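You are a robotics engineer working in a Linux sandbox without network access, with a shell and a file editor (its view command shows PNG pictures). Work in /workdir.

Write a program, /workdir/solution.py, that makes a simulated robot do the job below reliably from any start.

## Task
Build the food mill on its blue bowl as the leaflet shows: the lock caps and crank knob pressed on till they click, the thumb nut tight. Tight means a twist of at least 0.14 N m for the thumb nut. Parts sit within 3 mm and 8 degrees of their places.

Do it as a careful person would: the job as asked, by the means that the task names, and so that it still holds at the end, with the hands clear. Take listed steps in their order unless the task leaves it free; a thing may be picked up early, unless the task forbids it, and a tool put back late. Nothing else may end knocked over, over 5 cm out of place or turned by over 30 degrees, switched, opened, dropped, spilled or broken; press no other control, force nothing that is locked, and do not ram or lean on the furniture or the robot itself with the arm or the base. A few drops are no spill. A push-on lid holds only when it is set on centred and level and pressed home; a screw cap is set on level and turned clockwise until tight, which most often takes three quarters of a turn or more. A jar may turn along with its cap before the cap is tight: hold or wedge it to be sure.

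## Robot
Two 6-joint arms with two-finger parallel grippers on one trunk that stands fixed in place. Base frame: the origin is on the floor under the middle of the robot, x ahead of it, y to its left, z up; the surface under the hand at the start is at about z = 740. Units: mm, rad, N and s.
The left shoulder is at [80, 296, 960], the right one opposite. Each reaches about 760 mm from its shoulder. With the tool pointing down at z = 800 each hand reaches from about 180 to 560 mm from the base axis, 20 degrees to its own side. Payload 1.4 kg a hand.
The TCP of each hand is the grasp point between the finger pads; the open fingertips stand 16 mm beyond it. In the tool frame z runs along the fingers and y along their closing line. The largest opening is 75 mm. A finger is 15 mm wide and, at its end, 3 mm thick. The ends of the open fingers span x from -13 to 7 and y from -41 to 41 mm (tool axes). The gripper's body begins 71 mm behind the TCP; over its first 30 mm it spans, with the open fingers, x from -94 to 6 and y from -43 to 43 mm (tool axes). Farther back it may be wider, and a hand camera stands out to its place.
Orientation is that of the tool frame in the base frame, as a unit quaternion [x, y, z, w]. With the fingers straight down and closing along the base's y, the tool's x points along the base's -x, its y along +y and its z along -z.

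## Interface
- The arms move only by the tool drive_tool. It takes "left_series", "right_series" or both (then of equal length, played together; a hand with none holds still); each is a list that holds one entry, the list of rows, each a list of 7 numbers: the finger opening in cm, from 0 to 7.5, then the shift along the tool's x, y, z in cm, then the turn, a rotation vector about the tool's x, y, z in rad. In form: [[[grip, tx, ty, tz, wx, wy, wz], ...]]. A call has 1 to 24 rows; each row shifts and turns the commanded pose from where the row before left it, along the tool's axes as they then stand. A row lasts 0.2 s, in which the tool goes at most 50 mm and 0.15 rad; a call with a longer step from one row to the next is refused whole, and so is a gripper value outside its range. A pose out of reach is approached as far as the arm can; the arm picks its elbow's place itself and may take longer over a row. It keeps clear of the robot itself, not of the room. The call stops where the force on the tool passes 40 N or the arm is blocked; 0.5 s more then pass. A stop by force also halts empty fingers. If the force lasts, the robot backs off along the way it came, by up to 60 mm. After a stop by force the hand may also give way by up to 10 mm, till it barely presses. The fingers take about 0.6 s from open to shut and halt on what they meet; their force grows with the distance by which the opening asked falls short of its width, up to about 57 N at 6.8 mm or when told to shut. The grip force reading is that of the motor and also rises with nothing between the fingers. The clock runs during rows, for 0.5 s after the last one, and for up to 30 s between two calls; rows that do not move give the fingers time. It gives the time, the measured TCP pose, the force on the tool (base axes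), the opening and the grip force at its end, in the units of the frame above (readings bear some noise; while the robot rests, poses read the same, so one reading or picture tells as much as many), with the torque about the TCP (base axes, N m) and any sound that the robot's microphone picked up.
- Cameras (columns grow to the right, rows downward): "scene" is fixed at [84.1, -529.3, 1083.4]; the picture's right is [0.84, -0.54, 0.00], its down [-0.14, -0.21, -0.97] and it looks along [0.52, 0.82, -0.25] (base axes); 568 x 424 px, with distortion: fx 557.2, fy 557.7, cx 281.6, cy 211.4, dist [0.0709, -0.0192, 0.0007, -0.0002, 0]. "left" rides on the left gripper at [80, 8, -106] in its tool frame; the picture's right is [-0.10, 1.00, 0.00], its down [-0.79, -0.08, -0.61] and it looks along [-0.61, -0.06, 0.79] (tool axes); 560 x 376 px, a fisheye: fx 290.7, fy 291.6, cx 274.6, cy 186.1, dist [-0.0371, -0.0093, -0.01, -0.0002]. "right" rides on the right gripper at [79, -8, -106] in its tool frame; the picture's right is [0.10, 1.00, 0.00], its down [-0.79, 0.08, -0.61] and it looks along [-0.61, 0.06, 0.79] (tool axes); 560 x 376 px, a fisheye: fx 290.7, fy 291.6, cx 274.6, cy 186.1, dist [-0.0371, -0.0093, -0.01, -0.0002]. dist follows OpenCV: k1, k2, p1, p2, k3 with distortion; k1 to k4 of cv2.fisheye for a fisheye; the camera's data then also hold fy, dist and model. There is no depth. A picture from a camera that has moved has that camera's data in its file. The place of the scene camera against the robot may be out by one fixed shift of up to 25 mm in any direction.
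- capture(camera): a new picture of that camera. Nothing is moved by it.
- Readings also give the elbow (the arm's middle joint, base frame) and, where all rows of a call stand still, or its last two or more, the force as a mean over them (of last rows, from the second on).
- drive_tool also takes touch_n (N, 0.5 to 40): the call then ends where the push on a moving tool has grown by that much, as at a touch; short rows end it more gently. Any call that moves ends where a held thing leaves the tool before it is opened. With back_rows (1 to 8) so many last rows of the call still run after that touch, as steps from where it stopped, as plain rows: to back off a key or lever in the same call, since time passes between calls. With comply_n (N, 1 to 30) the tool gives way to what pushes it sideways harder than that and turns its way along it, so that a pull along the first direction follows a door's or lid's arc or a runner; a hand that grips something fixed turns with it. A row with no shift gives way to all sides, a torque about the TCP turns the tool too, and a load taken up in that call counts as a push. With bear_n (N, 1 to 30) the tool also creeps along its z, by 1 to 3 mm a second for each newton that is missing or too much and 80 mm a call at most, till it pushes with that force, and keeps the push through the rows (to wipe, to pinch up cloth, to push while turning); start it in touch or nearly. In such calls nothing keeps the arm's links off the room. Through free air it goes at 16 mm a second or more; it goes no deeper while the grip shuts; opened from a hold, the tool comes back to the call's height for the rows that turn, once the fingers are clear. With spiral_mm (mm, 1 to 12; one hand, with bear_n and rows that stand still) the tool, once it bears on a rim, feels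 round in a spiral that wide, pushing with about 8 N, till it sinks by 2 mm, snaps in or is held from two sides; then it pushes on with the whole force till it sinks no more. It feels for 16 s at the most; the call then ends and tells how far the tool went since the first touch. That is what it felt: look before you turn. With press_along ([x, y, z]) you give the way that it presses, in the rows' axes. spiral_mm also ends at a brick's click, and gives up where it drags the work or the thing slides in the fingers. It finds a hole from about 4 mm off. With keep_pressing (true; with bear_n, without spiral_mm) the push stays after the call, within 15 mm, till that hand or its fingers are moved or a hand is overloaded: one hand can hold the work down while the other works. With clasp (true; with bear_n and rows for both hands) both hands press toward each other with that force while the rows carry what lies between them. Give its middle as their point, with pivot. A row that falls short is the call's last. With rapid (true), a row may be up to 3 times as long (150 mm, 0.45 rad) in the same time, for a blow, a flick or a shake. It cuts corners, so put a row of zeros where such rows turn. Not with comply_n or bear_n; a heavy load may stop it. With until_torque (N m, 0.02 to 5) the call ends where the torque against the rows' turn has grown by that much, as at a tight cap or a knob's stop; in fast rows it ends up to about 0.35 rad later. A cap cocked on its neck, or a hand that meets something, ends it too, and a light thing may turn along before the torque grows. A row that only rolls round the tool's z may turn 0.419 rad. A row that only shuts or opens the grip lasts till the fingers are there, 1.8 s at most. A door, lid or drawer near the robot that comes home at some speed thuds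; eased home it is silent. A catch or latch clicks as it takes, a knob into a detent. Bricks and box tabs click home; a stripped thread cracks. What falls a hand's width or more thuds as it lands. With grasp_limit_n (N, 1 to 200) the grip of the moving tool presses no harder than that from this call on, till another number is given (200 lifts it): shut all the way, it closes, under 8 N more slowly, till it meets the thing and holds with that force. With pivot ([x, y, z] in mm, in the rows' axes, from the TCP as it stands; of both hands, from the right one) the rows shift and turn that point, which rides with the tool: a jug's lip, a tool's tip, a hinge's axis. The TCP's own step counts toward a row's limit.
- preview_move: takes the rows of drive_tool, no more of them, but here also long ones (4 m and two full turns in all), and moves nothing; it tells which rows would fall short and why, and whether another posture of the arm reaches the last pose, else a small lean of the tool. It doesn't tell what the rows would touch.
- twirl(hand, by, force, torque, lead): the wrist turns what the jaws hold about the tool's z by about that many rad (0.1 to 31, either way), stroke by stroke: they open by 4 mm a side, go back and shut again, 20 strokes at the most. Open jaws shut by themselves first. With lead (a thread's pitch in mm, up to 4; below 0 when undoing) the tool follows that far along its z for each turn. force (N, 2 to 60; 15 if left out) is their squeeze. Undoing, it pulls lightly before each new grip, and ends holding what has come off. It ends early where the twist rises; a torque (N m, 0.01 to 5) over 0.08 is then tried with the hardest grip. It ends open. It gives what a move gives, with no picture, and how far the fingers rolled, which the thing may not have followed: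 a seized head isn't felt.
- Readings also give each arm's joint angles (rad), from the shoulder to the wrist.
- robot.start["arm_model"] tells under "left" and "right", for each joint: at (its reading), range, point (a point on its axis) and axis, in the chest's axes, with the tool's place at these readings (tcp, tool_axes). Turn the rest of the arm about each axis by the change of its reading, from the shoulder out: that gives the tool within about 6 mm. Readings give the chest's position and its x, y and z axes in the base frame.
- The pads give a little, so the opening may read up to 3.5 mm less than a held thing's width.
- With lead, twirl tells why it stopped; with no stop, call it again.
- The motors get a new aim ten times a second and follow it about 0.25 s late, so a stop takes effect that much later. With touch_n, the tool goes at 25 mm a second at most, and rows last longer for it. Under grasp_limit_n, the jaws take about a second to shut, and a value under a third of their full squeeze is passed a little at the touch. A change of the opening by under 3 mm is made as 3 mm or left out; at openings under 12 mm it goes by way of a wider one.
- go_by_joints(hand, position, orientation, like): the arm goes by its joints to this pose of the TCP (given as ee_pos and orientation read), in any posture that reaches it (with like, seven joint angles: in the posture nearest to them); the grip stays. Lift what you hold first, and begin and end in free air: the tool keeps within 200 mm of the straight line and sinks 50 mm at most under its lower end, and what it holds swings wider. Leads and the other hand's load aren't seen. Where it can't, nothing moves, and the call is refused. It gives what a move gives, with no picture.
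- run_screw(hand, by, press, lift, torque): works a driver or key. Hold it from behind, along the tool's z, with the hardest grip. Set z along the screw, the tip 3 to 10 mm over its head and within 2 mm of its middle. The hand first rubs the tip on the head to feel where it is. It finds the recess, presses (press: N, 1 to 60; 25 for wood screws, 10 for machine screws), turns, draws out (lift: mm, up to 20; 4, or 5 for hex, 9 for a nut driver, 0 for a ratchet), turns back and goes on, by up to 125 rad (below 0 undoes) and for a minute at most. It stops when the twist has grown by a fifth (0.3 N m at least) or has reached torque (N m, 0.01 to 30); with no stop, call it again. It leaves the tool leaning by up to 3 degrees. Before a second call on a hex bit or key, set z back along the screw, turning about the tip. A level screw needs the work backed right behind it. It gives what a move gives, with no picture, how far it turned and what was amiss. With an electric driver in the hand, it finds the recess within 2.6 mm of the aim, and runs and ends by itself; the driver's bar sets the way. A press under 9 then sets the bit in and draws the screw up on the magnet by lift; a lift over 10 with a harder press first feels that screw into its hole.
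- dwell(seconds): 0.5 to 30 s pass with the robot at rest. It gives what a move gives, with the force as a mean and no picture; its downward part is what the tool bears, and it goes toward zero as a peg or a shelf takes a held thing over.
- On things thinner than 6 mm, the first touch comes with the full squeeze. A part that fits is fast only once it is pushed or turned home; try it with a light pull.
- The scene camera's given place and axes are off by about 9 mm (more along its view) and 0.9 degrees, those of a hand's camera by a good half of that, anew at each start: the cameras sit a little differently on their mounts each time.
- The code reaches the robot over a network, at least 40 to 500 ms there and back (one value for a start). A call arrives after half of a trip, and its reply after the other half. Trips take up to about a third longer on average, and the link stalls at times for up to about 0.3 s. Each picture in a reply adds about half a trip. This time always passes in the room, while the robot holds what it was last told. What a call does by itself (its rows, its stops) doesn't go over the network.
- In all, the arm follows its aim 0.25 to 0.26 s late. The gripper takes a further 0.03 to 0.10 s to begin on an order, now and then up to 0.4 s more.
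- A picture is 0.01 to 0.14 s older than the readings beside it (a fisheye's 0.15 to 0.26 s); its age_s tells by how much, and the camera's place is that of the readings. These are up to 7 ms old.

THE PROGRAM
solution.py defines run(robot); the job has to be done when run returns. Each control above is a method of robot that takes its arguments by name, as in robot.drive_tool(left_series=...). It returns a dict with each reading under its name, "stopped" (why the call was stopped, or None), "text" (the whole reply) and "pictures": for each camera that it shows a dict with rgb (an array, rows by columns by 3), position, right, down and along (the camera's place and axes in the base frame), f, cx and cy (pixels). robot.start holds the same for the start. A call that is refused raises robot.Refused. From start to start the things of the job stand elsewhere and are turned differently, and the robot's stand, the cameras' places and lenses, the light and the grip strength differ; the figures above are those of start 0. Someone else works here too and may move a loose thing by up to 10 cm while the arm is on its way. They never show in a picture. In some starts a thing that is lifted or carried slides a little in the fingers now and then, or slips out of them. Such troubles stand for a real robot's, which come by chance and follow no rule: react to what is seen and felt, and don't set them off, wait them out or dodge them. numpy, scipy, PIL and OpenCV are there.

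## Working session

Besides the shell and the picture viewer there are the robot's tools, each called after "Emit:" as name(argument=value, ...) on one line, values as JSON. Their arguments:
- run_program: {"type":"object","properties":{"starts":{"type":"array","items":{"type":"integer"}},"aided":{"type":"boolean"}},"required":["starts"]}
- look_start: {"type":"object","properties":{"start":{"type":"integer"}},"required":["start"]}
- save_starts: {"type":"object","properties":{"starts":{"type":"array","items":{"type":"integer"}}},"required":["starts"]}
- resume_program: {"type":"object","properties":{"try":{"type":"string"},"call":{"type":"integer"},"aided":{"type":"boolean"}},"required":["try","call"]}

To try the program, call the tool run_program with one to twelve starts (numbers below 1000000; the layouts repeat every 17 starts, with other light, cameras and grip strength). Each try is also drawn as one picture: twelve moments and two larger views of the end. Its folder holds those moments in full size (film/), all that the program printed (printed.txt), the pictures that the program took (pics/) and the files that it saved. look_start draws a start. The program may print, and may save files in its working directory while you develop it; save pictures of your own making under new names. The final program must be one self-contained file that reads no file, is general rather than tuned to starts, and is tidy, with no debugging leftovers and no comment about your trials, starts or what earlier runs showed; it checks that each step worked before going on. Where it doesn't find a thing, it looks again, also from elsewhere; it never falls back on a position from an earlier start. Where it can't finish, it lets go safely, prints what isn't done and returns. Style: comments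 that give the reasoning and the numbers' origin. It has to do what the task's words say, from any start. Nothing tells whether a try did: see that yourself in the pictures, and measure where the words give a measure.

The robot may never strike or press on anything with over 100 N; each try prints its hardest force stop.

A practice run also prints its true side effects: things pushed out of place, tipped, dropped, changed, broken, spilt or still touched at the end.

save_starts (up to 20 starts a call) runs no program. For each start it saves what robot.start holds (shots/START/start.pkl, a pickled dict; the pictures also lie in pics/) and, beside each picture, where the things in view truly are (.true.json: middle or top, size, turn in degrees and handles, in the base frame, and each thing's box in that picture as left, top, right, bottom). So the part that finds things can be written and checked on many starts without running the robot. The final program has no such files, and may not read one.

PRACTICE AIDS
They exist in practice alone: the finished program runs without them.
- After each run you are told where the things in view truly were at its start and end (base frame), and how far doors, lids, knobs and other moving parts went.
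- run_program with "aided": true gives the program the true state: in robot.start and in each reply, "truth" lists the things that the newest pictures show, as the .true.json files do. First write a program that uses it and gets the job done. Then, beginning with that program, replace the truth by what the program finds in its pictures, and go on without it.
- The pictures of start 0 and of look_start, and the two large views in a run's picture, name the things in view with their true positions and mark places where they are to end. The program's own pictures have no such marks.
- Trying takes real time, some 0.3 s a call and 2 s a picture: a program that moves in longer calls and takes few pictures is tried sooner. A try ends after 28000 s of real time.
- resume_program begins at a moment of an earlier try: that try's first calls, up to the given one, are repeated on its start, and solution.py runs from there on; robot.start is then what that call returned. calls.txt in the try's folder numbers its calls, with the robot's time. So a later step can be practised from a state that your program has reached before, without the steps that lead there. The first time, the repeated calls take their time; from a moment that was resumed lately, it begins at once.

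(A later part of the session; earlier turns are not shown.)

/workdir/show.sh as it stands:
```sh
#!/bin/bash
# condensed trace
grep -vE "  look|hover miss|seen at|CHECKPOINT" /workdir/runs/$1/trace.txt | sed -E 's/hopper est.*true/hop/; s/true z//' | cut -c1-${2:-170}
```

Emit:
run_program(starts=[118,119,120,121,122,123,124,125,126,127,128,129], aided=true)

```text
start 118: the program ran to its end; ended at 1258 s after 1260 calls; force stops 0; side effects: none; picture: runs/048_start118/film.png
truly, at the start (base frame, mm): mill bowl middle [515.0, 191.0, 771.0], turned -112.0 degrees; mill hopper middle [461.0, 423.0, 786.0], turned -58.0 degrees; sieve disc middle [449.0, -2.0, 754.0], turned 161.0 degrees; mill rotor middle [584.0, 15.0, 790.0], turned -47.0 degrees; rotor spring middle [340.0, 28.0, 750.0], turned -4.0 degrees; spring collar middle [348.0, 214.0, 745.0], turned -105.0 degrees; mill bridge middle [329.0, -112.0, 745.0], turned -147.0 degrees; mill crank middle [371.0, 128.0, 753.0], turned 162.0 degrees; lock cap middle [360.0, 64.0, 748.0], turned -82.0 degrees; lock cap middle [311.0, -3.0, 748.0], turned -27.0 degrees; thumb nut middle [561.0, -130.0, 751.0], turned 154.0 degrees; crank knob middle [325.0, 279.0, 751.0], turned 156.0 degrees; red tin lid middle [324.0, -235.0, 746.0], turned -91.0 degrees; annatto tin middle [409.0, -237.0, 764.0], turned -91.0 degrees; orange tin lid middle [322.0, -315.0, 746.0], turned -91.0 degrees; thyme tin middle [407.0, -317.0, 764.0], turned -91.0 degrees
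truly, at the end (base frame, mm): mill bowl middle [514.0, 191.0, 771.0], turned -113.0 degrees; mill hopper middle [515.0, 191.0, 830.0], turned -32.0 degrees; sieve disc middle [515.0, 192.0, 801.0], turned -173.0 degrees; mill rotor middle [515.0, 191.0, 840.0], turned -65.0 degrees; mill bridge middle [515.0, 191.0, 860.0], turned 148.0 degrees; mill crank middle [492.0, 194.0, 881.0], turned 172.0 degrees; lock cap middle [453.0, 229.0, 873.0], turned -53.0 degrees; lock cap middle [577.0, 152.0, 873.0], turned 13.0 degrees; thumb nut middle [515.0, 191.0, 890.0], turned 155.0 degrees; crank knob middle [468.0, 197.0, 890.0], turned 146.0 degrees; green tin lid middle [321.0, -395.0, 746.0], turned -91.0 degrees; chili tin middle [406.0, -397.0, 764.0], turned -91.0 degrees; orange tin lid middle [322.0, -315.0, 746.0], turned -91.0 degrees; thyme tin middle [407.0, -317.0, 764.0], turned -91.0 degrees; red tin lid middle [324.0, -235.0, 746.0], turned -91.0 degrees; annatto tin middle [409.0, -237.0, 764.0], turned -91.0 degrees
The food mill is built.

start 119: the program ran to its end; ended at 1619 s after 1348 calls; force stops 0; side effects: none; picture: runs/048_start119/film.png
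truly, at the start (base frame, mm): mill bowl middle [525.0, 252.0, 771.0], turned -91.0 degrees; mill hopper middle [553.0, 457.0, 786.0], turned -79.0 degrees; sieve disc middle [614.0, -77.0, 754.0], turned -123.0 degrees; mill rotor middle [570.0, 109.0, 790.0], turned -51.0 degrees; rotor spring middle [348.0, 418.0, 750.0], turned 7.0 degrees; spring collar middle [342.0, 238.0, 745.0], turned -31.0 degrees; mill bridge middle [449.0, -15.0, 745.0], turned 49.0 degrees; mill crank middle [382.0, 536.0, 753.0], turned 162.0 degrees; lock cap middle [413.0, 93.0, 748.0], turned 126.0 degrees; lock cap middle [384.0, 294.0, 748.0], turned 119.0 degrees; thumb nut middle [409.0, 190.0, 751.0], turned 179.0 degrees; crank knob middle [300.0, 105.0, 751.0], turned -149.0 degrees; green tin lid middle [321.0, -325.0, 746.0], turned -91.0 degrees; chili tin middle [406.0, -326.0, 764.0], turned -91.0 degrees; orange tin lid middle [322.0, -245.0, 746.0], turned -91.0 degrees; spacer tube middle [318.0, -545.0, 765.0], turned -91.0 degrees
truly, at the end (base frame, mm): mill bowl middle [526.0, 254.0, 771.0], turned -93.0 degrees; mill hopper middle [527.0, 254.0, 830.0], turned -164.0 degrees; sieve disc middle [527.0, 255.0, 801.0], turned -63.0 degrees; mill rotor middle [527.0, 254.0, 840.0], turned -75.0 degrees; rotor spring middle [527.0, 254.0, 834.0], turned -68.0 degrees; spring collar middle [527.0, 254.0, 849.0], turned -60.0 degrees; mill bridge middle [527.0, 255.0, 860.0], turned 16.0 degrees; mill crank middle [521.0, 278.0, 881.0], turned 103.0 degrees; lock cap middle [457.0, 234.0, 873.0], turned 141.0 degrees; lock cap middle [597.0, 274.0, 873.0], turned 124.0 degrees; thumb nut middle [527.0, 254.0, 890.0], turned 108.0 degrees; crank knob middle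 [516.0, 301.0, 890.0], turned 179.0 degrees; green tin lid middle [321.0, -325.0, 746.0], turned -91.0 degrees; chili tin middle [406.0, -326.0, 764.0], turned -91.0 degrees; spacer tube middle [318.0, -545.0, 765.0], turned -91.0 degrees; basil tin middle [403.0, -546.0, 766.0], turned -91.0 degrees
The food mill is built.

start 120: the program ran to its end; ended at 1496 s after 1371 calls; force stops 0; side effects: none; picture: runs/048_start120/film.png
truly, at the start (base frame, mm): mill bowl middle [517.0, 151.0, 771.0], turned -95.0 degrees; mill hopper middle [565.0, 402.0, 786.0], turned 151.0 degrees; sieve disc middle [661.0, -114.0, 754.0], turned 120.0 degrees; mill rotor middle [565.0, -28.0, 790.0], turned -34.0 degrees; rotor spring middle [371.0, 309.0, 750.0], turned 60.0 degrees; spring collar middle [420.0, 287.0, 745.0], turned -24.0 degrees; mill bridge middle [427.0, -141.0, 745.0], turned 49.0 degrees; mill crank middle [360.0, 448.0, 753.0], turned -118.0 degrees; lock cap middle [476.0, 21.0, 748.0], turned 60.0 degrees; lock cap middle [336.0, 255.0, 748.0], turned 20.0 degrees; thumb nut middle [386.0, -106.0, 751.0], turned -135.0 degrees; crank knob middle [358.0, 53.0, 751.0], turned 75.0 degrees; red tin lid middle [359.0, -271.0, 746.0], turned -91.0 degrees; annatto tin middle [444.0, -272.0, 764.0], turned -91.0 degrees; orange tin lid middle [358.0, -351.0, 746.0], turned -91.0 degrees; thyme tin middle [443.0, -352.0, 764.0], turned -91.0 degrees
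truly, at the end (base frame, mm): mill bowl middle [517.0, 150.0, 771.0], turned -95.0 degrees; mill hopper middle [516.0, 151.0, 830.0], turned 133.0 degrees; sieve disc middle [515.0, 151.0, 801.0], turned 163.0 degrees; mill rotor middle [516.0, 150.0, 840.0], turned -16.0 degrees; mill bridge middle [516.0, 151.0, 860.0], turned -47.0 degrees; mill crank middle [415.0, 267.0, 753.0], turned 77.0 degrees; lock cap middle [466.0, 204.0, 873.0], turned 72.0 degrees; lock cap middle [566.0, 97.0, 873.0], turned 18.0 degrees; thumb nut middle [386.0, -106.0, 751.0], turned -135.0 degrees; crank knob middle [358.0, 53.0, 751.0], turned 75.0 degrees; green tin lid middle [356.0, -431.0, 746.0], turned -91.0 degrees; orange tin lid middle [358.0, -351.0, 746.0], turned -91.0 degrees; chili tin middle [441.0, -432.0, 764.0], turned -91.0 degrees; thyme tin middle [443.0, -352.0, 764.0], turned -91.0 degrees; red tin lid middle [359.0, -271.0, 746.0], turned -91.0 degrees; annatto tin middle [444.0, -272.0, 764.0], turned -91.0 degrees
Setback: the disc is not where it was seen.
Setback: the right arm was stopped: stopped in row 4 (right hand): the held thing left the tool; the commanded pose is now the measured one.
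Setback: the left arm was stopped: stopped in row 17 (left hand): the held thing left the tool; the commanded pose is now the measured one.
Setback: the crank is nowhere to be seen.
Setback: the crank is nowhere to be seen.
Setback: the left arm was stopped: stopped in row 18 (left hand): the held thing left the tool; the commanded pose is now the measured one.
Not put on: crank, nut, knob.

start 121: the program ran to its end; ended at 2033 s after 1598 calls; force stops 0; side effects: none; picture: runs/048_start121/film.png
truly, at the start (base frame, mm): mill bowl middle [560.0, 146.0, 771.0], turned -91.0 degrees; mill hopper middle [589.0, 351.0, 786.0], turned -79.0 degrees; sieve disc middle [653.0, -117.0, 754.0], turned -83.0 degrees; mill rotor middle [598.0, 11.0, 790.0], turned -51.0 degrees; rotor spring middle [368.0, 372.0, 750.0], turned -2.0 degrees; spring collar middle [459.0, 418.0, 745.0], turned -98.0 degrees; mill bridge middle [492.0, -75.0, 745.0], turned -120.0 degrees; mill crank middle [473.0, 244.0, 753.0], turned 38.0 degrees; lock cap middle [326.0, -90.0, 748.0], turned -162.0 degrees; lock cap middle [584.0, -70.0, 748.0], turned -166.0 degrees; thumb nut middle [526.0, -172.0, 751.0], turned -27.0 degrees; crank knob middle [404.0, 297.0, 751.0], turned 10.0 degrees; red tin lid middle [359.0, -271.0, 746.0], turned -91.0 degrees; annatto tin middle [444.0, -272.0, 764.0], turned -91.0 degrees; orange tin lid middle [358.0, -351.0, 746.0], turned -91.0 degrees; thyme tin middle [443.0, -352.0, 764.0], turned -91.0 degrees
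truly, at the end (base frame, mm): mill bowl middle [566.0, 146.0, 771.0], turned -93.0 degrees; mill hopper middle [566.0, 146.0, 830.0], turned 178.0 degrees; sieve disc middle [567.0, 147.0, 801.0], turned -31.0 degrees; mill rotor middle [568.0, 147.0, 840.0], turned 156.0 degrees; rotor spring middle [567.0, 147.0, 834.0], turned 175.0 degrees; spring collar middle [567.0, 147.0, 849.0], turned 73.0 degrees; mill bridge middle [567.0, 147.0, 860.0], turned 178.0 degrees; mill crank middle [549.0, 133.0, 881.0], turned -144.0 degrees; lock cap middle [493.0, 149.0, 873.0], turned -132.0 degrees; lock cap middle [639.0, 144.0, 873.0], turned -152.0 degrees; thumb nut middle [568.0, 147.0, 890.0], turned -149.0 degrees; crank knob middle [529.0, 118.0, 890.0], turned 171.0 degrees; green tin lid middle [356.0, -431.0, 746.0], turned -91.0 degrees; orange tin lid middle [358.0, -351.0, 746.0], turned -91.0 degrees; chili tin middle [441.0, -432.0, 764.0], turned -91.0 degrees; thyme tin middle [443.0, -352.0, 764.0], turned -91.0 degrees
The food mill is built.

start 122: the program ran to its end; ended at 1741 s after 1678 calls; force stops 0; side effects: none; picture: runs/048_start122/film.png
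truly, at the start (base frame, mm): mill bowl middle [527.0, 228.0, 771.0], turned 48.0 degrees; mill hopper middle [628.0, 386.0, 786.0], turned -13.0 degrees; sieve disc middle [715.0, -166.0, 754.0], turned -44.0 degrees; mill rotor middle [639.0, -33.0, 790.0], turned -86.0 degrees; rotor spring middle [440.0, 148.0, 750.0], turned 22.0 degrees; spring collar middle [395.0, 298.0, 745.0], turned -112.0 degrees; mill bridge middle [444.0, -101.0, 745.0], turned 52.0 degrees; mill crank middle [435.0, 378.0, 753.0], turned 120.0 degrees; lock cap middle [442.0, -175.0, 748.0], turned -172.0 degrees; lock cap middle [425.0, 200.0, 748.0], turned -131.0 degrees; thumb nut middle [456.0, 59.0, 751.0], turned -114.0 degrees; crank knob middle [536.0, -6.0, 751.0], turned -46.0 degrees; red tin lid middle [430.0, -271.0, 746.0], turned -91.0 degrees; annatto tin middle [515.0, -272.0, 764.0], turned -91.0 degrees; orange tin lid middle [428.0, -351.0, 746.0], turned -91.0 degrees; thyme tin middle [513.0, -352.0, 764.0], turned -91.0 degrees
truly, at the end (base frame, mm): mill bowl middle [529.0, 227.0, 771.0], turned 48.0 degrees; mill hopper middle [530.0, 227.0, 830.0], turned -23.0 degrees; sieve disc middle [531.0, 227.0, 801.0], turned -24.0 degrees; mill rotor middle [531.0, 228.0, 840.0], turned -9.0 degrees; mill bridge middle [530.0, 227.0, 860.0], turned 157.0 degrees; mill crank middle [517.0, 209.0, 881.0], turned -129.0 degrees; lock cap middle [597.0, 199.0, 873.0], turned -136.0 degrees; lock cap middle [462.0, 256.0, 873.0], turned -168.0 degrees; thumb nut middle [531.0, 228.0, 890.0], turned 31.0 degrees; crank knob middle [502.0, 189.0, 890.0], turned 167.0 degrees; green tin lid middle [427.0, -431.0, 746.0], turned -91.0 degrees; orange tin lid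 middle [428.0, -351.0, 746.0], turned -91.0 degrees; red tin lid middle [430.0, -271.0, 746.0], turned -91.0 degrees; chili tin middle [512.0, -432.0, 764.0], turned -91.0 degrees; thyme tin middle [513.0, -352.0, 764.0], turned -91.0 degrees; annatto tin middle [515.0, -272.0, 764.0], turned -91.0 degrees
Setback: no clear way for the left arm.
The food mill is built.

start 123: the program ran to its end; ended at 1766 s after 1836 calls; force stops 1, the hardest at 48 N; side effects: none; picture: runs/048_start123/film.png
truly, at the start (base frame, mm): mill bowl middle [561.0, 209.0, 771.0], turned -68.0 degrees; mill hopper middle [624.0, 386.0, 786.0], turned -79.0 degrees; sieve disc middle [636.0, -104.0, 754.0], turned 42.0 degrees; mill rotor middle [495.0, -54.0, 790.0], turned -135.0 degrees; rotor spring middle [502.0, 317.0, 750.0], turned 2.0 degrees; spring collar middle [494.0, 79.0, 745.0], turned -9.0 degrees; mill bridge middle [404.0, -101.0, 745.0], turned 138.0 degrees; mill crank middle [410.0, 323.0, 753.0], turned -44.0 degrees; lock cap middle [415.0, 51.0, 748.0], turned -160.0 degrees; lock cap middle [558.0, -2.0, 748.0], turned -54.0 degrees; thumb nut middle [465.0, 137.0, 751.0], turned -6.0 degrees; crank knob middle [512.0, 28.0, 751.0], turned 144.0 degrees; red tin lid middle [394.0, -235.0, 746.0], turned -91.0 degrees; annatto tin middle [479.0, -237.0, 764.0], turned -91.0 degrees; orange tin lid middle [393.0, -315.0, 746.0], turned -91.0 degrees; thyme tin middle [478.0, -317.0, 764.0], turned -91.0 degrees
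truly, at the end (base frame, mm): mill bowl middle [564.0, 208.0, 771.0], turned -69.0 degrees; mill hopper middle [564.0, 209.0, 830.0], turned -25.0 degrees; sieve disc middle [563.0, 210.0, 801.0], turned 78.0 degrees; mill rotor middle [563.0, 211.0, 840.0], turned 162.0 degrees; mill bridge middle [564.0, 210.0, 860.0], turned 155.0 degrees; mill crank middle [546.0, 195.0, 881.0], turned -139.0 degrees; lock cap middle [498.0, 240.0, 873.0], turned -138.0 degrees; lock cap middle [630.0, 179.0, 873.0], turned -35.0 degrees; thumb nut middle [563.0, 211.0, 890.0], turned -79.0 degrees; crank knob middle [527.0, 179.0, 890.0], turned -167.0 degrees; green tin lid middle [392.0, -395.0, 746.0], turned -91.0 degrees; orange tin lid middle [393.0, -315.0, 746.0], turned -91.0 degrees; chili tin middle [477.0, -397.0, 764.0], turned -91.0 degrees; thyme tin middle [478.0, -317.0, 764.0], turned -91.0 degrees; red tin lid middle [394.0, -235.0, 746.0], turned -91.0 degrees; spacer tube middle [388.0, -615.0, 765.0], turned -91.0 degrees
Setback: the right arm was stopped: stopped in row 6 (right hand): the held thing left the tool; the commanded pose is now the measured one.
Setback: the right arm was stopped: stopped in row 4 (right hand): the force on the tool passed its limit at 48 N (the readings are from after the stop); the commanded pose is now the measured one.
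Setback: the left arm was stopped: stopped in row 5 (left hand): the held thing left the tool; the commanded pose is now the measured one.
Setback: a pose is out of the left arm's reach.
The food mill is built.

start 124: the program ran to its end; ended at 1553 s after 1447 calls; force stops 0; side effects: none; picture: runs/048_start124/film.png
truly, at the start (base frame, mm): mill bowl middle [539.0, 165.0, 771.0], turned -91.0 degrees; mill hopper middle [480.0, 399.0, 786.0], turned -154.0 degrees; sieve disc middle [656.0, -142.0, 754.0], turned 159.0 degrees; mill rotor middle [609.0, 1.0, 790.0], turned -47.0 degrees; rotor spring middle [398.0, 203.0, 750.0], turned 82.0 degrees; spring collar middle [324.0, 353.0, 745.0], turned 41.0 degrees; mill bridge middle [451.0, -49.0, 745.0], turned -106.0 degrees; mill crank middle [350.0, 283.0, 753.0], turned 42.0 degrees; lock cap middle [364.0, 111.0, 748.0], turned -169.0 degrees; lock cap middle [348.0, -31.0, 748.0], turned -107.0 degrees; thumb nut middle [357.0, -118.0, 751.0], turned -101.0 degrees; crank knob middle [334.0, 78.0, 751.0], turned 106.0 degrees; red tin lid middle [359.0, -271.0, 746.0], turned -91.0 degrees; annatto tin middle [444.0, -272.0, 764.0], turned -91.0 degrees; orange tin lid middle [358.0, -351.0, 746.0], turned -91.0 degrees; thyme tin middle [443.0, -352.0, 764.0], turned -91.0 degrees
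truly, at the end (base frame, mm): mill bowl middle [541.0, 165.0, 771.0], turned -92.0 degrees; mill hopper middle [541.0, 166.0, 830.0], turned 165.0 degrees; sieve disc middle [542.0, 167.0, 801.0], turned 179.0 degrees; mill rotor middle [542.0, 167.0, 840.0], turned 162.0 degrees; rotor spring middle [542.0, 167.0, 834.0], turned -71.0 degrees; spring collar middle [542.0, 167.0, 849.0], turned -143.0 degrees; mill bridge middle [541.0, 166.0, 860.0], turned -15.0 degrees; mill crank middle [525.0, 150.0, 881.0], turned -136.0 degrees; lock cap middle [471.0, 185.0, 873.0], turned -179.0 degrees; lock cap middle [612.0, 147.0, 873.0], turned -75.0 degrees; thumb nut middle [542.0, 167.0, 890.0], turned 143.0 degrees; crank knob middle [507.0, 133.0, 890.0], turned 169.0 degrees; green tin lid middle [356.0, -431.0, 746.0], turned -91.0 degrees; orange tin lid middle [358.0, -351.0, 746.0], turned -91.0 degrees; chili tin middle [441.0, -432.0, 764.0], turned -91.0 degrees; thyme tin middle [443.0, -352.0, 764.0], turned -91.0 degrees
The food mill is built.

start 125: the program ran to its end; ended at 1726 s after 1581 calls; force stops 0; side effects: none; picture: runs/048_start125/film.png
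truly, at the start (base frame, mm): mill bowl middle [533.0, 149.0, 771.0], turned -98.0 degrees; mill hopper middle [609.0, 393.0, 786.0], turned 26.0 degrees; sieve disc middle [615.0, -153.0, 754.0], turned 49.0 degrees; mill rotor middle [632.0, -22.0, 790.0], turned -49.0 degrees; rotor spring middle [451.0, 306.0, 750.0], turned 145.0 degrees; spring collar middle [372.0, 106.0, 745.0], turned -70.0 degrees; mill bridge middle [461.0, -33.0, 745.0], turned -93.0 degrees; mill crank middle [381.0, 242.0, 753.0], turned 179.0 degrees; lock cap middle [486.0, -138.0, 748.0], turned 135.0 degrees; lock cap middle [516.0, -162.0, 748.0], turned -57.0 degrees; thumb nut middle [490.0, -200.0, 751.0], turned -153.0 degrees; crank knob middle [372.0, 38.0, 751.0], turned -60.0 degrees; red tin lid middle [359.0, -271.0, 746.0], turned -91.0 degrees; annatto tin middle [444.0, -272.0, 764.0], turned -91.0 degrees; orange tin lid middle [358.0, -351.0, 746.0], turned -91.0 degrees; thyme tin middle [443.0, -352.0, 764.0], turned -91.0 degrees
truly, at the end (base frame, mm): mill bowl middle [534.0, 150.0, 771.0], turned -101.0 degrees; mill hopper middle [534.0, 150.0, 830.0], turned -9.0 degrees; sieve disc middle [534.0, 151.0, 801.0], turned 107.0 degrees; mill rotor middle [535.0, 151.0, 840.0], turned -28.0 degrees; rotor spring middle [534.0, 151.0, 834.0], turned 148.0 degrees; spring collar middle [535.0, 151.0, 849.0], turned -33.0 degrees; mill bridge middle [534.0, 151.0, 860.0], turned 171.0 degrees; mill crank middle [514.0, 138.0, 881.0], turned -149.0 degrees; lock cap middle [606.0, 139.0, 873.0], turned 156.0 degrees; lock cap middle [462.0, 162.0, 873.0], turned -36.0 degrees; thumb nut middle [535.0, 151.0, 890.0], turned -96.0 degrees; crank knob middle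 [493.0, 126.0, 890.0], turned 165.0 degrees; green tin lid middle [356.0, -431.0, 746.0], turned -91.0 degrees; orange tin lid middle [358.0, -351.0, 746.0], turned -91.0 degrees; chili tin middle [441.0, -432.0, 764.0], turned -91.0 degrees; thyme tin middle [443.0, -352.0, 764.0], turned -91.0 degrees
Setback: the disc is not where it was seen.
The food mill is built.

start 126: the program ran to its end; ended at 1533 s after 1436 calls; force stops 0; side effects: none; picture: runs/048_start126/film.png
truly, at the start (base frame, mm): mill bowl middle [488.0, 225.0, 771.0], turned -104.0 degrees; mill hopper middle [546.0, 453.0, 786.0], turned 45.0 degrees; sieve disc middle [574.0, -86.0, 754.0], turned 67.0 degrees; mill rotor middle [528.0, 81.0, 790.0], turned -51.0 degrees; rotor spring middle [313.0, 345.0, 750.0], turned -172.0 degrees; spring collar middle [399.0, 399.0, 745.0], turned -108.0 degrees; mill bridge middle [410.0, 3.0, 745.0], turned -101.0 degrees; mill crank middle [420.0, 349.0, 753.0], turned 55.0 degrees; lock cap middle [477.0, -100.0, 748.0], turned 41.0 degrees; lock cap middle [262.0, 109.0, 748.0], turned 75.0 degrees; thumb nut middle [345.0, 111.0, 751.0], turned 18.0 degrees; crank knob middle [390.0, 483.0, 751.0], turned -162.0 degrees; red tin lid middle [288.0, -200.0, 746.0], turned -91.0 degrees; annatto tin middle [373.0, -201.0, 764.0], turned -91.0 degrees; orange tin lid middle [287.0, -280.0, 746.0], turned -91.0 degrees; thyme tin middle [372.0, -281.0, 764.0], turned -91.0 degrees
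truly, at the end (base frame, mm): mill bowl middle [488.0, 225.0, 771.0], turned -105.0 degrees; mill hopper middle [489.0, 225.0, 830.0], turned 0.0 degrees; sieve disc middle [491.0, 226.0, 801.0], turned 136.0 degrees; mill rotor middle [491.0, 226.0, 840.0], turned -74.0 degrees; rotor spring middle [491.0, 226.0, 834.0], turned 134.0 degrees; spring collar middle [491.0, 226.0, 849.0], turned -160.0 degrees; mill bridge middle [490.0, 226.0, 860.0], turned 0.0 degrees; mill crank middle [468.0, 233.0, 881.0], turned 163.0 degrees; lock cap middle [562.0, 226.0, 873.0], turned 73.0 degrees; lock cap middle [416.0, 225.0, 873.0], turned 122.0 degrees; thumb nut middle [491.0, 226.0, 890.0], turned 13.0 degrees; crank knob middle [444.0, 240.0, 890.0], turned -152.0 degrees; chili tin middle [371.0, -361.0, 764.0], turned -91.0 degrees; green tin lid middle [286.0, -360.0, 746.0], turned -91.0 degrees; thyme tin middle [372.0, -281.0, 764.0], turned -91.0 degrees; orange tin lid middle [287.0, -280.0, 746.0], turned -91.0 degrees
Setback: the crank is not where it was seen.
The food mill is built.

start 127: the program ran to its end; ended at 558 s after 605 calls; force stops 0; side effects: none; picture: runs/048_start127/film.png
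truly, at the start (base frame, mm): mill bowl middle [514.0, 116.0, 771.0], turned -92.0 degrees; mill hopper middle [561.0, 349.0, 786.0], turned -138.0 degrees; sieve disc middle [570.0, -169.0, 754.0], turned 142.0 degrees; mill rotor middle [564.0, -33.0, 790.0], turned -40.0 degrees; rotor spring middle [423.0, -223.0, 750.0], turned 115.0 degrees; spring collar middle [301.0, -192.0, 745.0], turned 59.0 degrees; mill bridge middle [399.0, -77.0, 745.0], turned 37.0 degrees; mill crank middle [345.0, 335.0, 753.0], turned -126.0 degrees; lock cap middle [474.0, 242.0, 748.0], turned -11.0 degrees; lock cap middle [305.0, 142.0, 748.0], turned -88.0 degrees; thumb nut middle [343.0, 16.0, 751.0], turned 59.0 degrees; crank knob middle [387.0, 216.0, 751.0], turned -70.0 degrees; red tin lid middle [324.0, -306.0, 746.0], turned -91.0 degrees; annatto tin middle [409.0, -307.0, 764.0], turned -91.0 degrees; orange tin lid middle [322.0, -386.0, 746.0], turned -91.0 degrees; thyme tin middle [407.0, -387.0, 764.0], turned -91.0 degrees
truly, at the end (base frame, mm): mill bowl middle [514.0, 116.0, 771.0], turned -92.0 degrees; mill hopper middle [513.0, 116.0, 830.0], turned 176.0 degrees; sieve disc middle [512.0, 117.0, 801.0], turned -135.0 degrees; mill rotor middle [573.0, 15.0, 758.0], turned 37.0 degrees; rotor spring middle [423.0, -223.0, 750.0], turned 115.0 degrees; spring collar middle [301.0, -192.0, 745.0], turned 59.0 degrees; mill bridge middle [399.0, -77.0, 745.0], turned 37.0 degrees; mill crank middle [345.0, 335.0, 753.0], turned -126.0 degrees; lock cap middle [474.0, 242.0, 748.0], turned -11.0 degrees; lock cap middle [305.0, 142.0, 748.0], turned -88.0 degrees; thumb nut middle [343.0, 16.0, 751.0], turned 59.0 degrees; crank knob middle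 [387.0, 216.0, 751.0], turned -70.0 degrees; orange tin lid middle [322.0, -386.0, 746.0], turned -91.0 degrees; green tin lid middle [321.0, -466.0, 746.0], turned -91.0 degrees; thyme tin middle [407.0, -387.0, 764.0], turned -91.0 degrees; chili tin middle [406.0, -467.0, 764.0], turned -91.0 degrees
Setback: the right arm was stopped: stopped in row 4 (right hand): the held thing left the tool; the commanded pose is now the measured one.
Setback: the left arm was stopped: stopped in row 6 (left hand): the held thing left the tool; the commanded pose is now the measured one.
Setback: the rotor is nowhere to be seen.
Setback: the rotor is nowhere to be seen.
Setback: the rotor is nowhere to be seen.
Not put on: rotor, spring, collar, bridge, cap, cap, crank, nut, knob.

start 128: the program ran to its end; ended at 891 s after 904 calls; force stops 0; side effects: none; picture: runs/048_start128/film.png
truly, at the start (base frame, mm): mill bowl middle [490.0, 76.0, 771.0], turned -91.0 degrees; mill hopper middle [518.0, 280.0, 786.0], turned -79.0 degrees; sieve disc middle [587.0, -210.0, 754.0], turned 17.0 degrees; mill rotor middle [350.0, -18.0, 790.0], turned 109.0 degrees; rotor spring middle [518.0, -112.0, 750.0], turned 147.0 degrees; spring collar middle [265.0, 171.0, 745.0], turned 112.0 degrees; mill bridge middle [334.0, -214.0, 745.0], turned 8.0 degrees; mill crank middle [355.0, 346.0, 753.0], turned -139.0 degrees; lock cap middle [338.0, 244.0, 748.0], turned 1.0 degrees; lock cap middle [394.0, -130.0, 748.0], turned -56.0 degrees; thumb nut middle [239.0, -22.0, 751.0], turned 36.0 degrees; crank knob middle [296.0, 93.0, 751.0], turned -89.0 degrees; red tin lid middle [288.0, -341.0, 746.0], turned -91.0 degrees; annatto tin middle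 [373.0, -343.0, 764.0], turned -91.0 degrees; orange tin lid middle [287.0, -421.0, 746.0], turned -91.0 degrees; thyme tin middle [372.0, -423.0, 764.0], turned -91.0 degrees
truly, at the end (base frame, mm): mill bowl middle [489.0, 68.0, 771.0], turned -81.0 degrees; mill hopper middle [490.0, 69.0, 830.0], turned -30.0 degrees; sieve disc middle [490.0, 68.0, 801.0], turned 77.0 degrees; mill rotor middle [491.0, 68.0, 840.0], turned 153.0 degrees; rotor spring middle [491.0, 68.0, 834.0], turned -179.0 degrees; spring collar middle [491.0, 68.0, 849.0], turned 152.0 degrees; mill bridge middle [491.0, 69.0, 860.0], turned -30.0 degrees; mill crank middle [355.0, 346.0, 753.0], turned -139.0 degrees; lock cap middle [524.0, -26.0, 748.0], turned -103.0 degrees; lock cap middle [394.0, -130.0, 748.0], turned -56.0 degrees; thyme tin middle [372.0, -423.0, 764.0], turned -91.0 degrees; orange tin lid middle [287.0, -421.0, 746.0], turned -91.0 degrees; annatto tin middle [373.0, -343.0, 764.0], turned -91.0 degrees; red tin lid middle [288.0, -341.0, 746.0], turned -91.0 degrees; chili tin middle [371.0, -503.0, 764.0], turned -91.0 degrees; green tin lid middle [286.0, -501.0, 746.0], turned -91.0 degrees
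Setback: the cap does not click.
Setback: the cap sits -6.1 mm high and leans by 6 degrees.
Setback: the cap sits -8.9 mm high and leans by 11 degrees.
Setback: the cap sits -8.7 mm high and leans by 17 degrees.
Not put on: cap, cap, crank, nut, knob.

start 129: the program ran to its end; ended at 1425 s after 1374 calls; force stops 0; side effects: none; picture: runs/048_start129/film.png
truly, at the start (base frame, mm): mill bowl middle [464.0, 70.0, 771.0], turned -103.0 degrees; mill hopper middle [518.0, 302.0, 786.0], turned -120.0 degrees; sieve disc middle [607.0, -200.0, 754.0], turned -70.0 degrees; mill rotor middle [528.0, -111.0, 790.0], turned -60.0 degrees; rotor spring middle [421.0, -125.0, 750.0], turned -20.0 degrees; spring collar middle [285.0, 304.0, 745.0], turned 160.0 degrees; mill bridge middle [356.0, -190.0, 745.0], turned -28.0 degrees; mill crank middle [343.0, 289.0, 753.0], turned -139.0 degrees; lock cap middle [302.0, 202.0, 748.0], turned 140.0 degrees; lock cap middle [308.0, 29.0, 748.0], turned 40.0 degrees; thumb nut middle [267.0, 1.0, 751.0], turned -179.0 degrees; crank knob middle [358.0, 225.0, 751.0], turned 55.0 degrees; annatto tin middle [373.0, -343.0, 764.0], turned -91.0 degrees; red tin lid middle [288.0, -341.0, 746.0], turned -91.0 degrees; thyme tin middle [372.0, -423.0, 764.0], turned -91.0 degrees; orange tin lid middle [287.0, -421.0, 746.0], turned -91.0 degrees
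truly, at the end (base frame, mm): mill bowl middle [464.0, 70.0, 771.0], turned -104.0 degrees; mill hopper middle [465.0, 70.0, 830.0], turned 153.0 degrees; sieve disc middle [465.0, 71.0, 801.0], turned -40.0 degrees; mill rotor middle [465.0, 70.0, 840.0], turned -93.0 degrees; rotor spring middle [465.0, 70.0, 834.0], turned -31.0 degrees; mill bridge middle [465.0, 71.0, 860.0], turned -27.0 degrees; mill crank middle [466.0, 94.0, 881.0], turned 86.0 degrees; lock cap middle [529.0, 37.0, 873.0], turned 155.0 degrees; lock cap middle [400.0, 104.0, 873.0], turned 58.0 degrees; thumb nut middle [465.0, 70.0, 890.0], turned -177.0 degrees; crank knob middle [468.0, 118.0, 890.0], turned 163.0 degrees; thyme tin middle [372.0, -423.0, 764.0], turned -91.0 degrees; orange tin lid middle [287.0, -421.0, 746.0], turned -91.0 degrees; annatto tin middle [373.0, -343.0, 764.0], turned -91.0 degrees; red tin lid middle [288.0, -341.0, 746.0], turned -91.0 degrees; chili tin middle [371.0, -503.0, 764.0], turned -91.0 degrees
The food mill is built.
```

```bash
cd /workdir; sed -n '/== cap/,$p' runs/048_start128/trace.txt | cut -c1-190 | head -75
```

```text
[511] == cap
[511] CHECKPOINT 7_511 call 683 cpu 79 peak 240 MB clock [700.7]
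[515]   look l bow:0.81 hop:0.95 bri:0.00! cra:0.84 kno:0.93 cap:0.89
[515]  pick left pitch 28 cap est [337.8 242.4 748.2] y-0 t0.0 z740.0 true [338 244 748] y1 t0 z740
[517]   look l bow:0.81 hop:0.77! bri:0.00! cra:0.85 cap:0.86
[519]   look l bow:0.86 hop:0.84! bri:0.00! cra:0.85 cap:0.76
[528]   look l bow:0.80 hop:0.92 bri:0.00! cra:0.80 cap:0.86
[528]  picked left open 15.6 slid [-1.1  0.2 -0.1  0.5  1.3 -0. ]
[532]   look l bow:0.00! bri:0.89 hop:0.90 cap:0.91
[535]   look r bow:0.90 bri:0.93 hop:0.86 cap:0.93
[538]   look l bow:0.00! bri:0.90 hop:0.88 cap:0.76
[540]   look r bow:0.83! bri:0.90 hop:0.87 cap:0.95
[540]   seen at [-63.7   7.   91.5] tilt 3.6 play 0.27
[544]   hover miss [0.4 0.  0.5] F [ 3.83 -2.02  0.08]
[545]   look l bow:0.00! bri:0.35! hop:0.78 cap:0.80
[547]   SURPRISE r cap
[547]   look r bow:0.54! bri:0.93 hop:0.70 cap:0.74
[547]   seen at [-71.5  -4.1  95.2] tilt 0.1 play -0.52
[548]   hover miss [-0.2  0.  -0.6] F [ 3.38 -1.9   0.49]
[550]   look l bow:0.00! bri:0.33! hop:0.81 cap:0.88
[551]   look r bow:0.96 bri:0.91 hop:0.84 cap:0.95
[551]   seen at [-73.4  -0.   95.2] tilt 0.6 play -0.50
[555]  lower cap -> 6.3 at [-0.5 -2.2  5. ] F [-0.88  0.24  4.82]
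[560]  pressed False [[-0.15, -1.51, 14.56], [-0.05, -0.95, 17.96], [-1.02, -0.78, 21.54], [-2.69, 1.93, -0.01]]
[561]   !! ['heard: thud']
[565]   SURPRISE l cap
[565]   look l bri:0.27! hop:0.73 cap:0.69
[567]   SURPRISE r cap
[567]   look r bow:0.91 bri:0.86 hop:0.77 cap:0.74
[567]  left cap est [535.7  21.9 873.7] y-13 t0.4 z865.5 true [524 -26 748] y-103 t89 z736 | hopper est [481.4  71.3 830.3] y138 t0.1 z784.2 true [490  68 830] y-31 t0 z784
[567]  PRESS TOP
[570]   SURPRISE l cap
[570]   look l bow:0.00! hop:0.78 bri:0.29! cap:0.69
[573]   look l bow:0.00! hop:0.56 bri:0.21! cap:0.47
[590]  pressed False [[1.18, -4.12, 3.91], [0.74, -4.12, 3.49], [0.8, -3.8, 3.45], [0.55, -0.26, -1.16]]
[591] SETBACK the cap does not click
[591] WITHDRAW left None False
[594] WITHDRAW right None False
[598] == cap
[598] CHECKPOINT 7_598 call 790 cpu 85 peak 240 MB clock [811.3]
[602]   look l bow:0.32! hop:0.73 bri:0.21!
[605]   look l bow:0.87 hop:0.74 bri:0.35!
[605]  mill hopper est [490.2  66.5 830.3] y150 t0.1 z784.2 true [490  69 830] y-30 t0 z784
[608]   look l hop:0.92 bri:0.85 bow:0.00! cap:0.57
[609]   look l bow:0.00! bri:0.91 hop:0.90 cap:0.61
[611]   look r hop:0.00! cap:0.00!
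[614]   look l bow:0.00! bri:0.91 hop:0.88 cap:0.65
[617]   look l bow:0.00! bri:0.91 hop:0.86 cap:0.73
[617] SETBACK the cap sits -6.1 mm high and leans by 6 degrees
[617] WITHDRAW left None False
[621] WITHDRAW right None False
[625] == cap
[625] CHECKPOINT 7_625 call 828 cpu 87 peak 240 MB clock [836.5]
[628]   look l bow:0.86 hop:0.87 bri:0.91
[631]   look l bow:0.90 hop:0.85 bri:0.85
[631]  mill hopper est [490.3  66.  830.2] y150 t0.1 z784.1 true [490  69 830] y-30 t0 z784
[634]   look l hop:0.86 bri:0.92 bow:0.00! cap:0.59
[635]   SURPRISE l cap
[635]   look l bow:0.00! bri:0.94 hop:0.88 cap:0.80
[637]   look r hop:0.00! cap:0.00!
[640]   look l bow:0.00! bri:0.96 hop:0.90 cap:0.63
[643]   SURPRISE l cap
[643]   look l bow:0.00! bri:0.93 hop:0.83 cap:0.75
[643] SETBACK the cap sits -8.9 mm high and leans by 11 degrees
[643] WITHDRAW left None False
[647] WITHDRAW right None False
[651] == cap
[651] CHECKPOINT 7_651 call 865 cpu 88 peak 240 MB clock [862.1]
[654]   look l bow:0.88 hop:0.86 bri:0.92
[656]   look l bow:0.83 hop:0.86 bri:0.84
[656]  mill hopper est [491.1  66.5 830.2] y150 t0.1 z784.1 true [490  69 830] y-30 t0 z784
[659]   look l hop:0.86 bri:0.90 bow:0.00! cap:0.63
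[660]   look l bow:0.00! bri:0.93 hop:0.83 cap:0.75
[662]   look r hop:0.00! cap:0.00!
[665]   look l bow:0.00! bri:0.92 hop:0.91 cap:0.69
```

```bash
cd /workdir; sed -n '/== rotor/,$p' runs/048_start127/trace.txt | cut -c1-200 | head -50; echo ------; ./show.sh 048_start120 200 | sed -n '/== crank/,$p' | head -50
```

```text
[196] == rotor
[196] CHECKPOINT 3_196 call 286 cpu 42 peak 247 MB clock [276.1]
[199]   look r hop:0.91 bow:0.72 rot:0.83
[200]  pick left pitch 34 rotor est [563.4 -36.1 789.6] y139 t0.4 z740.1 true [564 -33 790] y-40 t0 z740
[202]   look l rot:0.81
[204]   look l rot:0.77
[212]   look l rot:0.77
[212]  picked left open 9.9 slid [-0.8 -0.   4.9  0.1  0.2  0. ]
[213]   !! ['stopped in row 6 (left hand): the held thing left the tool; the commanded pose is now the measured one']
[213] SETBACK the left arm was stopped: stopped in row 6 (left hand): the held thing left the tool; the commanded pose is now the measured one
[213] WITHDRAW left rotor False
[217] WITHDRAW right None False
[221] == rotor
[221] CHECKPOINT 3_221 call 326 cpu 44 peak 248 MB clock [315.4]
[224]   look l bow:0.79! hop:0.68
[226]   look l bow:0.88 hop:0.76 bri:0.94
[226]  mill hopper est [512.4 114.2 830.3] y-5 t0.1 z784.2 true [513 116 830] y176 t0 z784
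[226] SEARCH rotor
[234]  find False rotor est [567.1 -39.8 789.5] y140 t0.0 z740.0 true [573  15 758] y37 t109 z704
[253]  find False rotor est [567.1 -39.8 789.5] y140 t0.0 z740.0 true [573  15 758] y37 t109 z704
[269]  find False rotor est [567.1 -39.8 789.5] y140 t0.0 z740.0 true [573  15 758] y37 t109 z704
[269] SETBACK the rotor is nowhere to be seen
[269] WITHDRAW left None False
[273] WITHDRAW right None False
[277] == rotor
[277] CHECKPOINT 3_277 call 427 cpu 62 peak 341 MB clock [406.0]
[280]   look l bow:0.63 hop:0.72
[282]   look l bow:0.65 hop:0.76 bri:0.93
[282]  mill hopper est [512.2 114.4 830.3] y-4 t0.1 z784.2 true [513 116 830] y176 t0 z784
[282] SEARCH rotor
[300]  find False rotor est [567.1 -39.8 789.5] y140 t0.0 z740.0 true [573  15 758] y37 t109 z704
[316]  find False rotor est [567.1 -39.8 789.5] y140 t0.0 z740.0 true [573  15 758] y37 t109 z704
[316] SETBACK the rotor is nowhere to be seen
[316] WITHDRAW left None False
[320] WITHDRAW right None False
[324] == rotor
[324] CHECKPOINT 3_324 call 511 cpu 75 peak 341 MB clock [481.1]
[328]   look l bow:0.81! hop:0.72
[330]   look l bow:0.82 hop:0.76 bri:0.94
[330]  mill hopper est [512.3 114.5 830.3] y-4 t0.1 z784.2 true [513 116 830] y176 t0 z784
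[330] SEARCH rotor
[352]  find False rotor est [567.1 -39.8 789.5] y140 t0.0 z740.0 true [573  15 758] y37 t109 z704
[369]  find False rotor est [567.1 -39.8 789.5] y140 t0.0 z740.0 true [573  15 758] y37 t109 z704
[369] SETBACK the rotor is nowhere to be seen
[369] WITHDRAW left None False
[373] WITHDRAW right None False
[379] CHECKPOINT end call 605 cpu 89 peak 341 MB clock [558.4]
------
[718] == crank
[722]  pick left pitch 45 crank est [356.9 449.1 753.1] y-119 t0.2 z740.2 true [360 448 753] y-118 t0 z740
[736]  picked left open 18.7 slid [  0.1   0.5  -0.8   0.9  -0.  -11.6]
[737]   !! ['heard: thud', 'stopped in row 17 (left hand): the held thing left the tool; the commanded pose is now the measured one']
[737] SETBACK the left arm was stopped: stopped in row 17 (left hand): the held thing left the tool; the commanded pose is now the measured one
[737] WITHDRAW left crank False
[741] WITHDRAW right None False
[745] == crank
[751]  mill hop [516 151 830] y133 t0 z784
[751] SEARCH crank
[761]  find False crank est [378.9 393.1 753. ] y-138 t0.0 z740.0 true [408 454 750] y69 t90 z737
[783]  find True crank est [ 295. -238.  750.] y-90 t89.9 z750.9 true [408 454 750] y69 t90 z737
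[805]  find False crank est [ 295. -238.  750.] y-90 t89.9 z750.9 true [408 454 750] y69 t90 z737
[805] SETBACK the crank is nowhere to be seen
[805] WITHDRAW left None False
[809] WITHDRAW right None False
[813] == crank
[820]  mill hop [516 151 830] y133 t0 z784
[820] SEARCH crank
[843]  find False crank est [ 295.  -238.1  750. ] y-90 t89.9 z750.9 true [408 454 750] y69 t90 z737
[861]  find False crank est [ 295.  -238.1  750. ] y-90 t89.9 z750.9 true [408 454 750] y69 t90 z737
[861] SETBACK the crank is nowhere to be seen
[861] WITHDRAW left None False
[865] WITHDRAW right None False
[869] == crank
[876]  mill hop [516 151 830] y133 t0 z784
[876] SEARCH crank
[899]  find False crank est [ 295.  -238.1  750. ] y-90 t89.9 z750.9 true [408 454 750] y69 t90 z737
[916]  find True crank est [401.6 451.2 749.9] y69 t90.0 z750.9 true [408 454 750] y69 t90 z737
[924]  pick left pitch 35 crank est [401.4 454.1 749.8] y69 t90.0 z750.9 true [408 454 750] y69 t90 z737
[936]  picked left open 9.8 slid [-1.   0.9  0.1  0.4 -0.7 -6.3]
[937]   !! ['stopped in row 18 (left hand): the held thing left the tool; the commanded pose is now the measured one']
[937] SETBACK the left arm was stopped: stopped in row 18 (left hand): the held thing left the tool; the commanded pose is now the measured one
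[937] WITHDRAW left crank False
[941] WITHDRAW right None False
```

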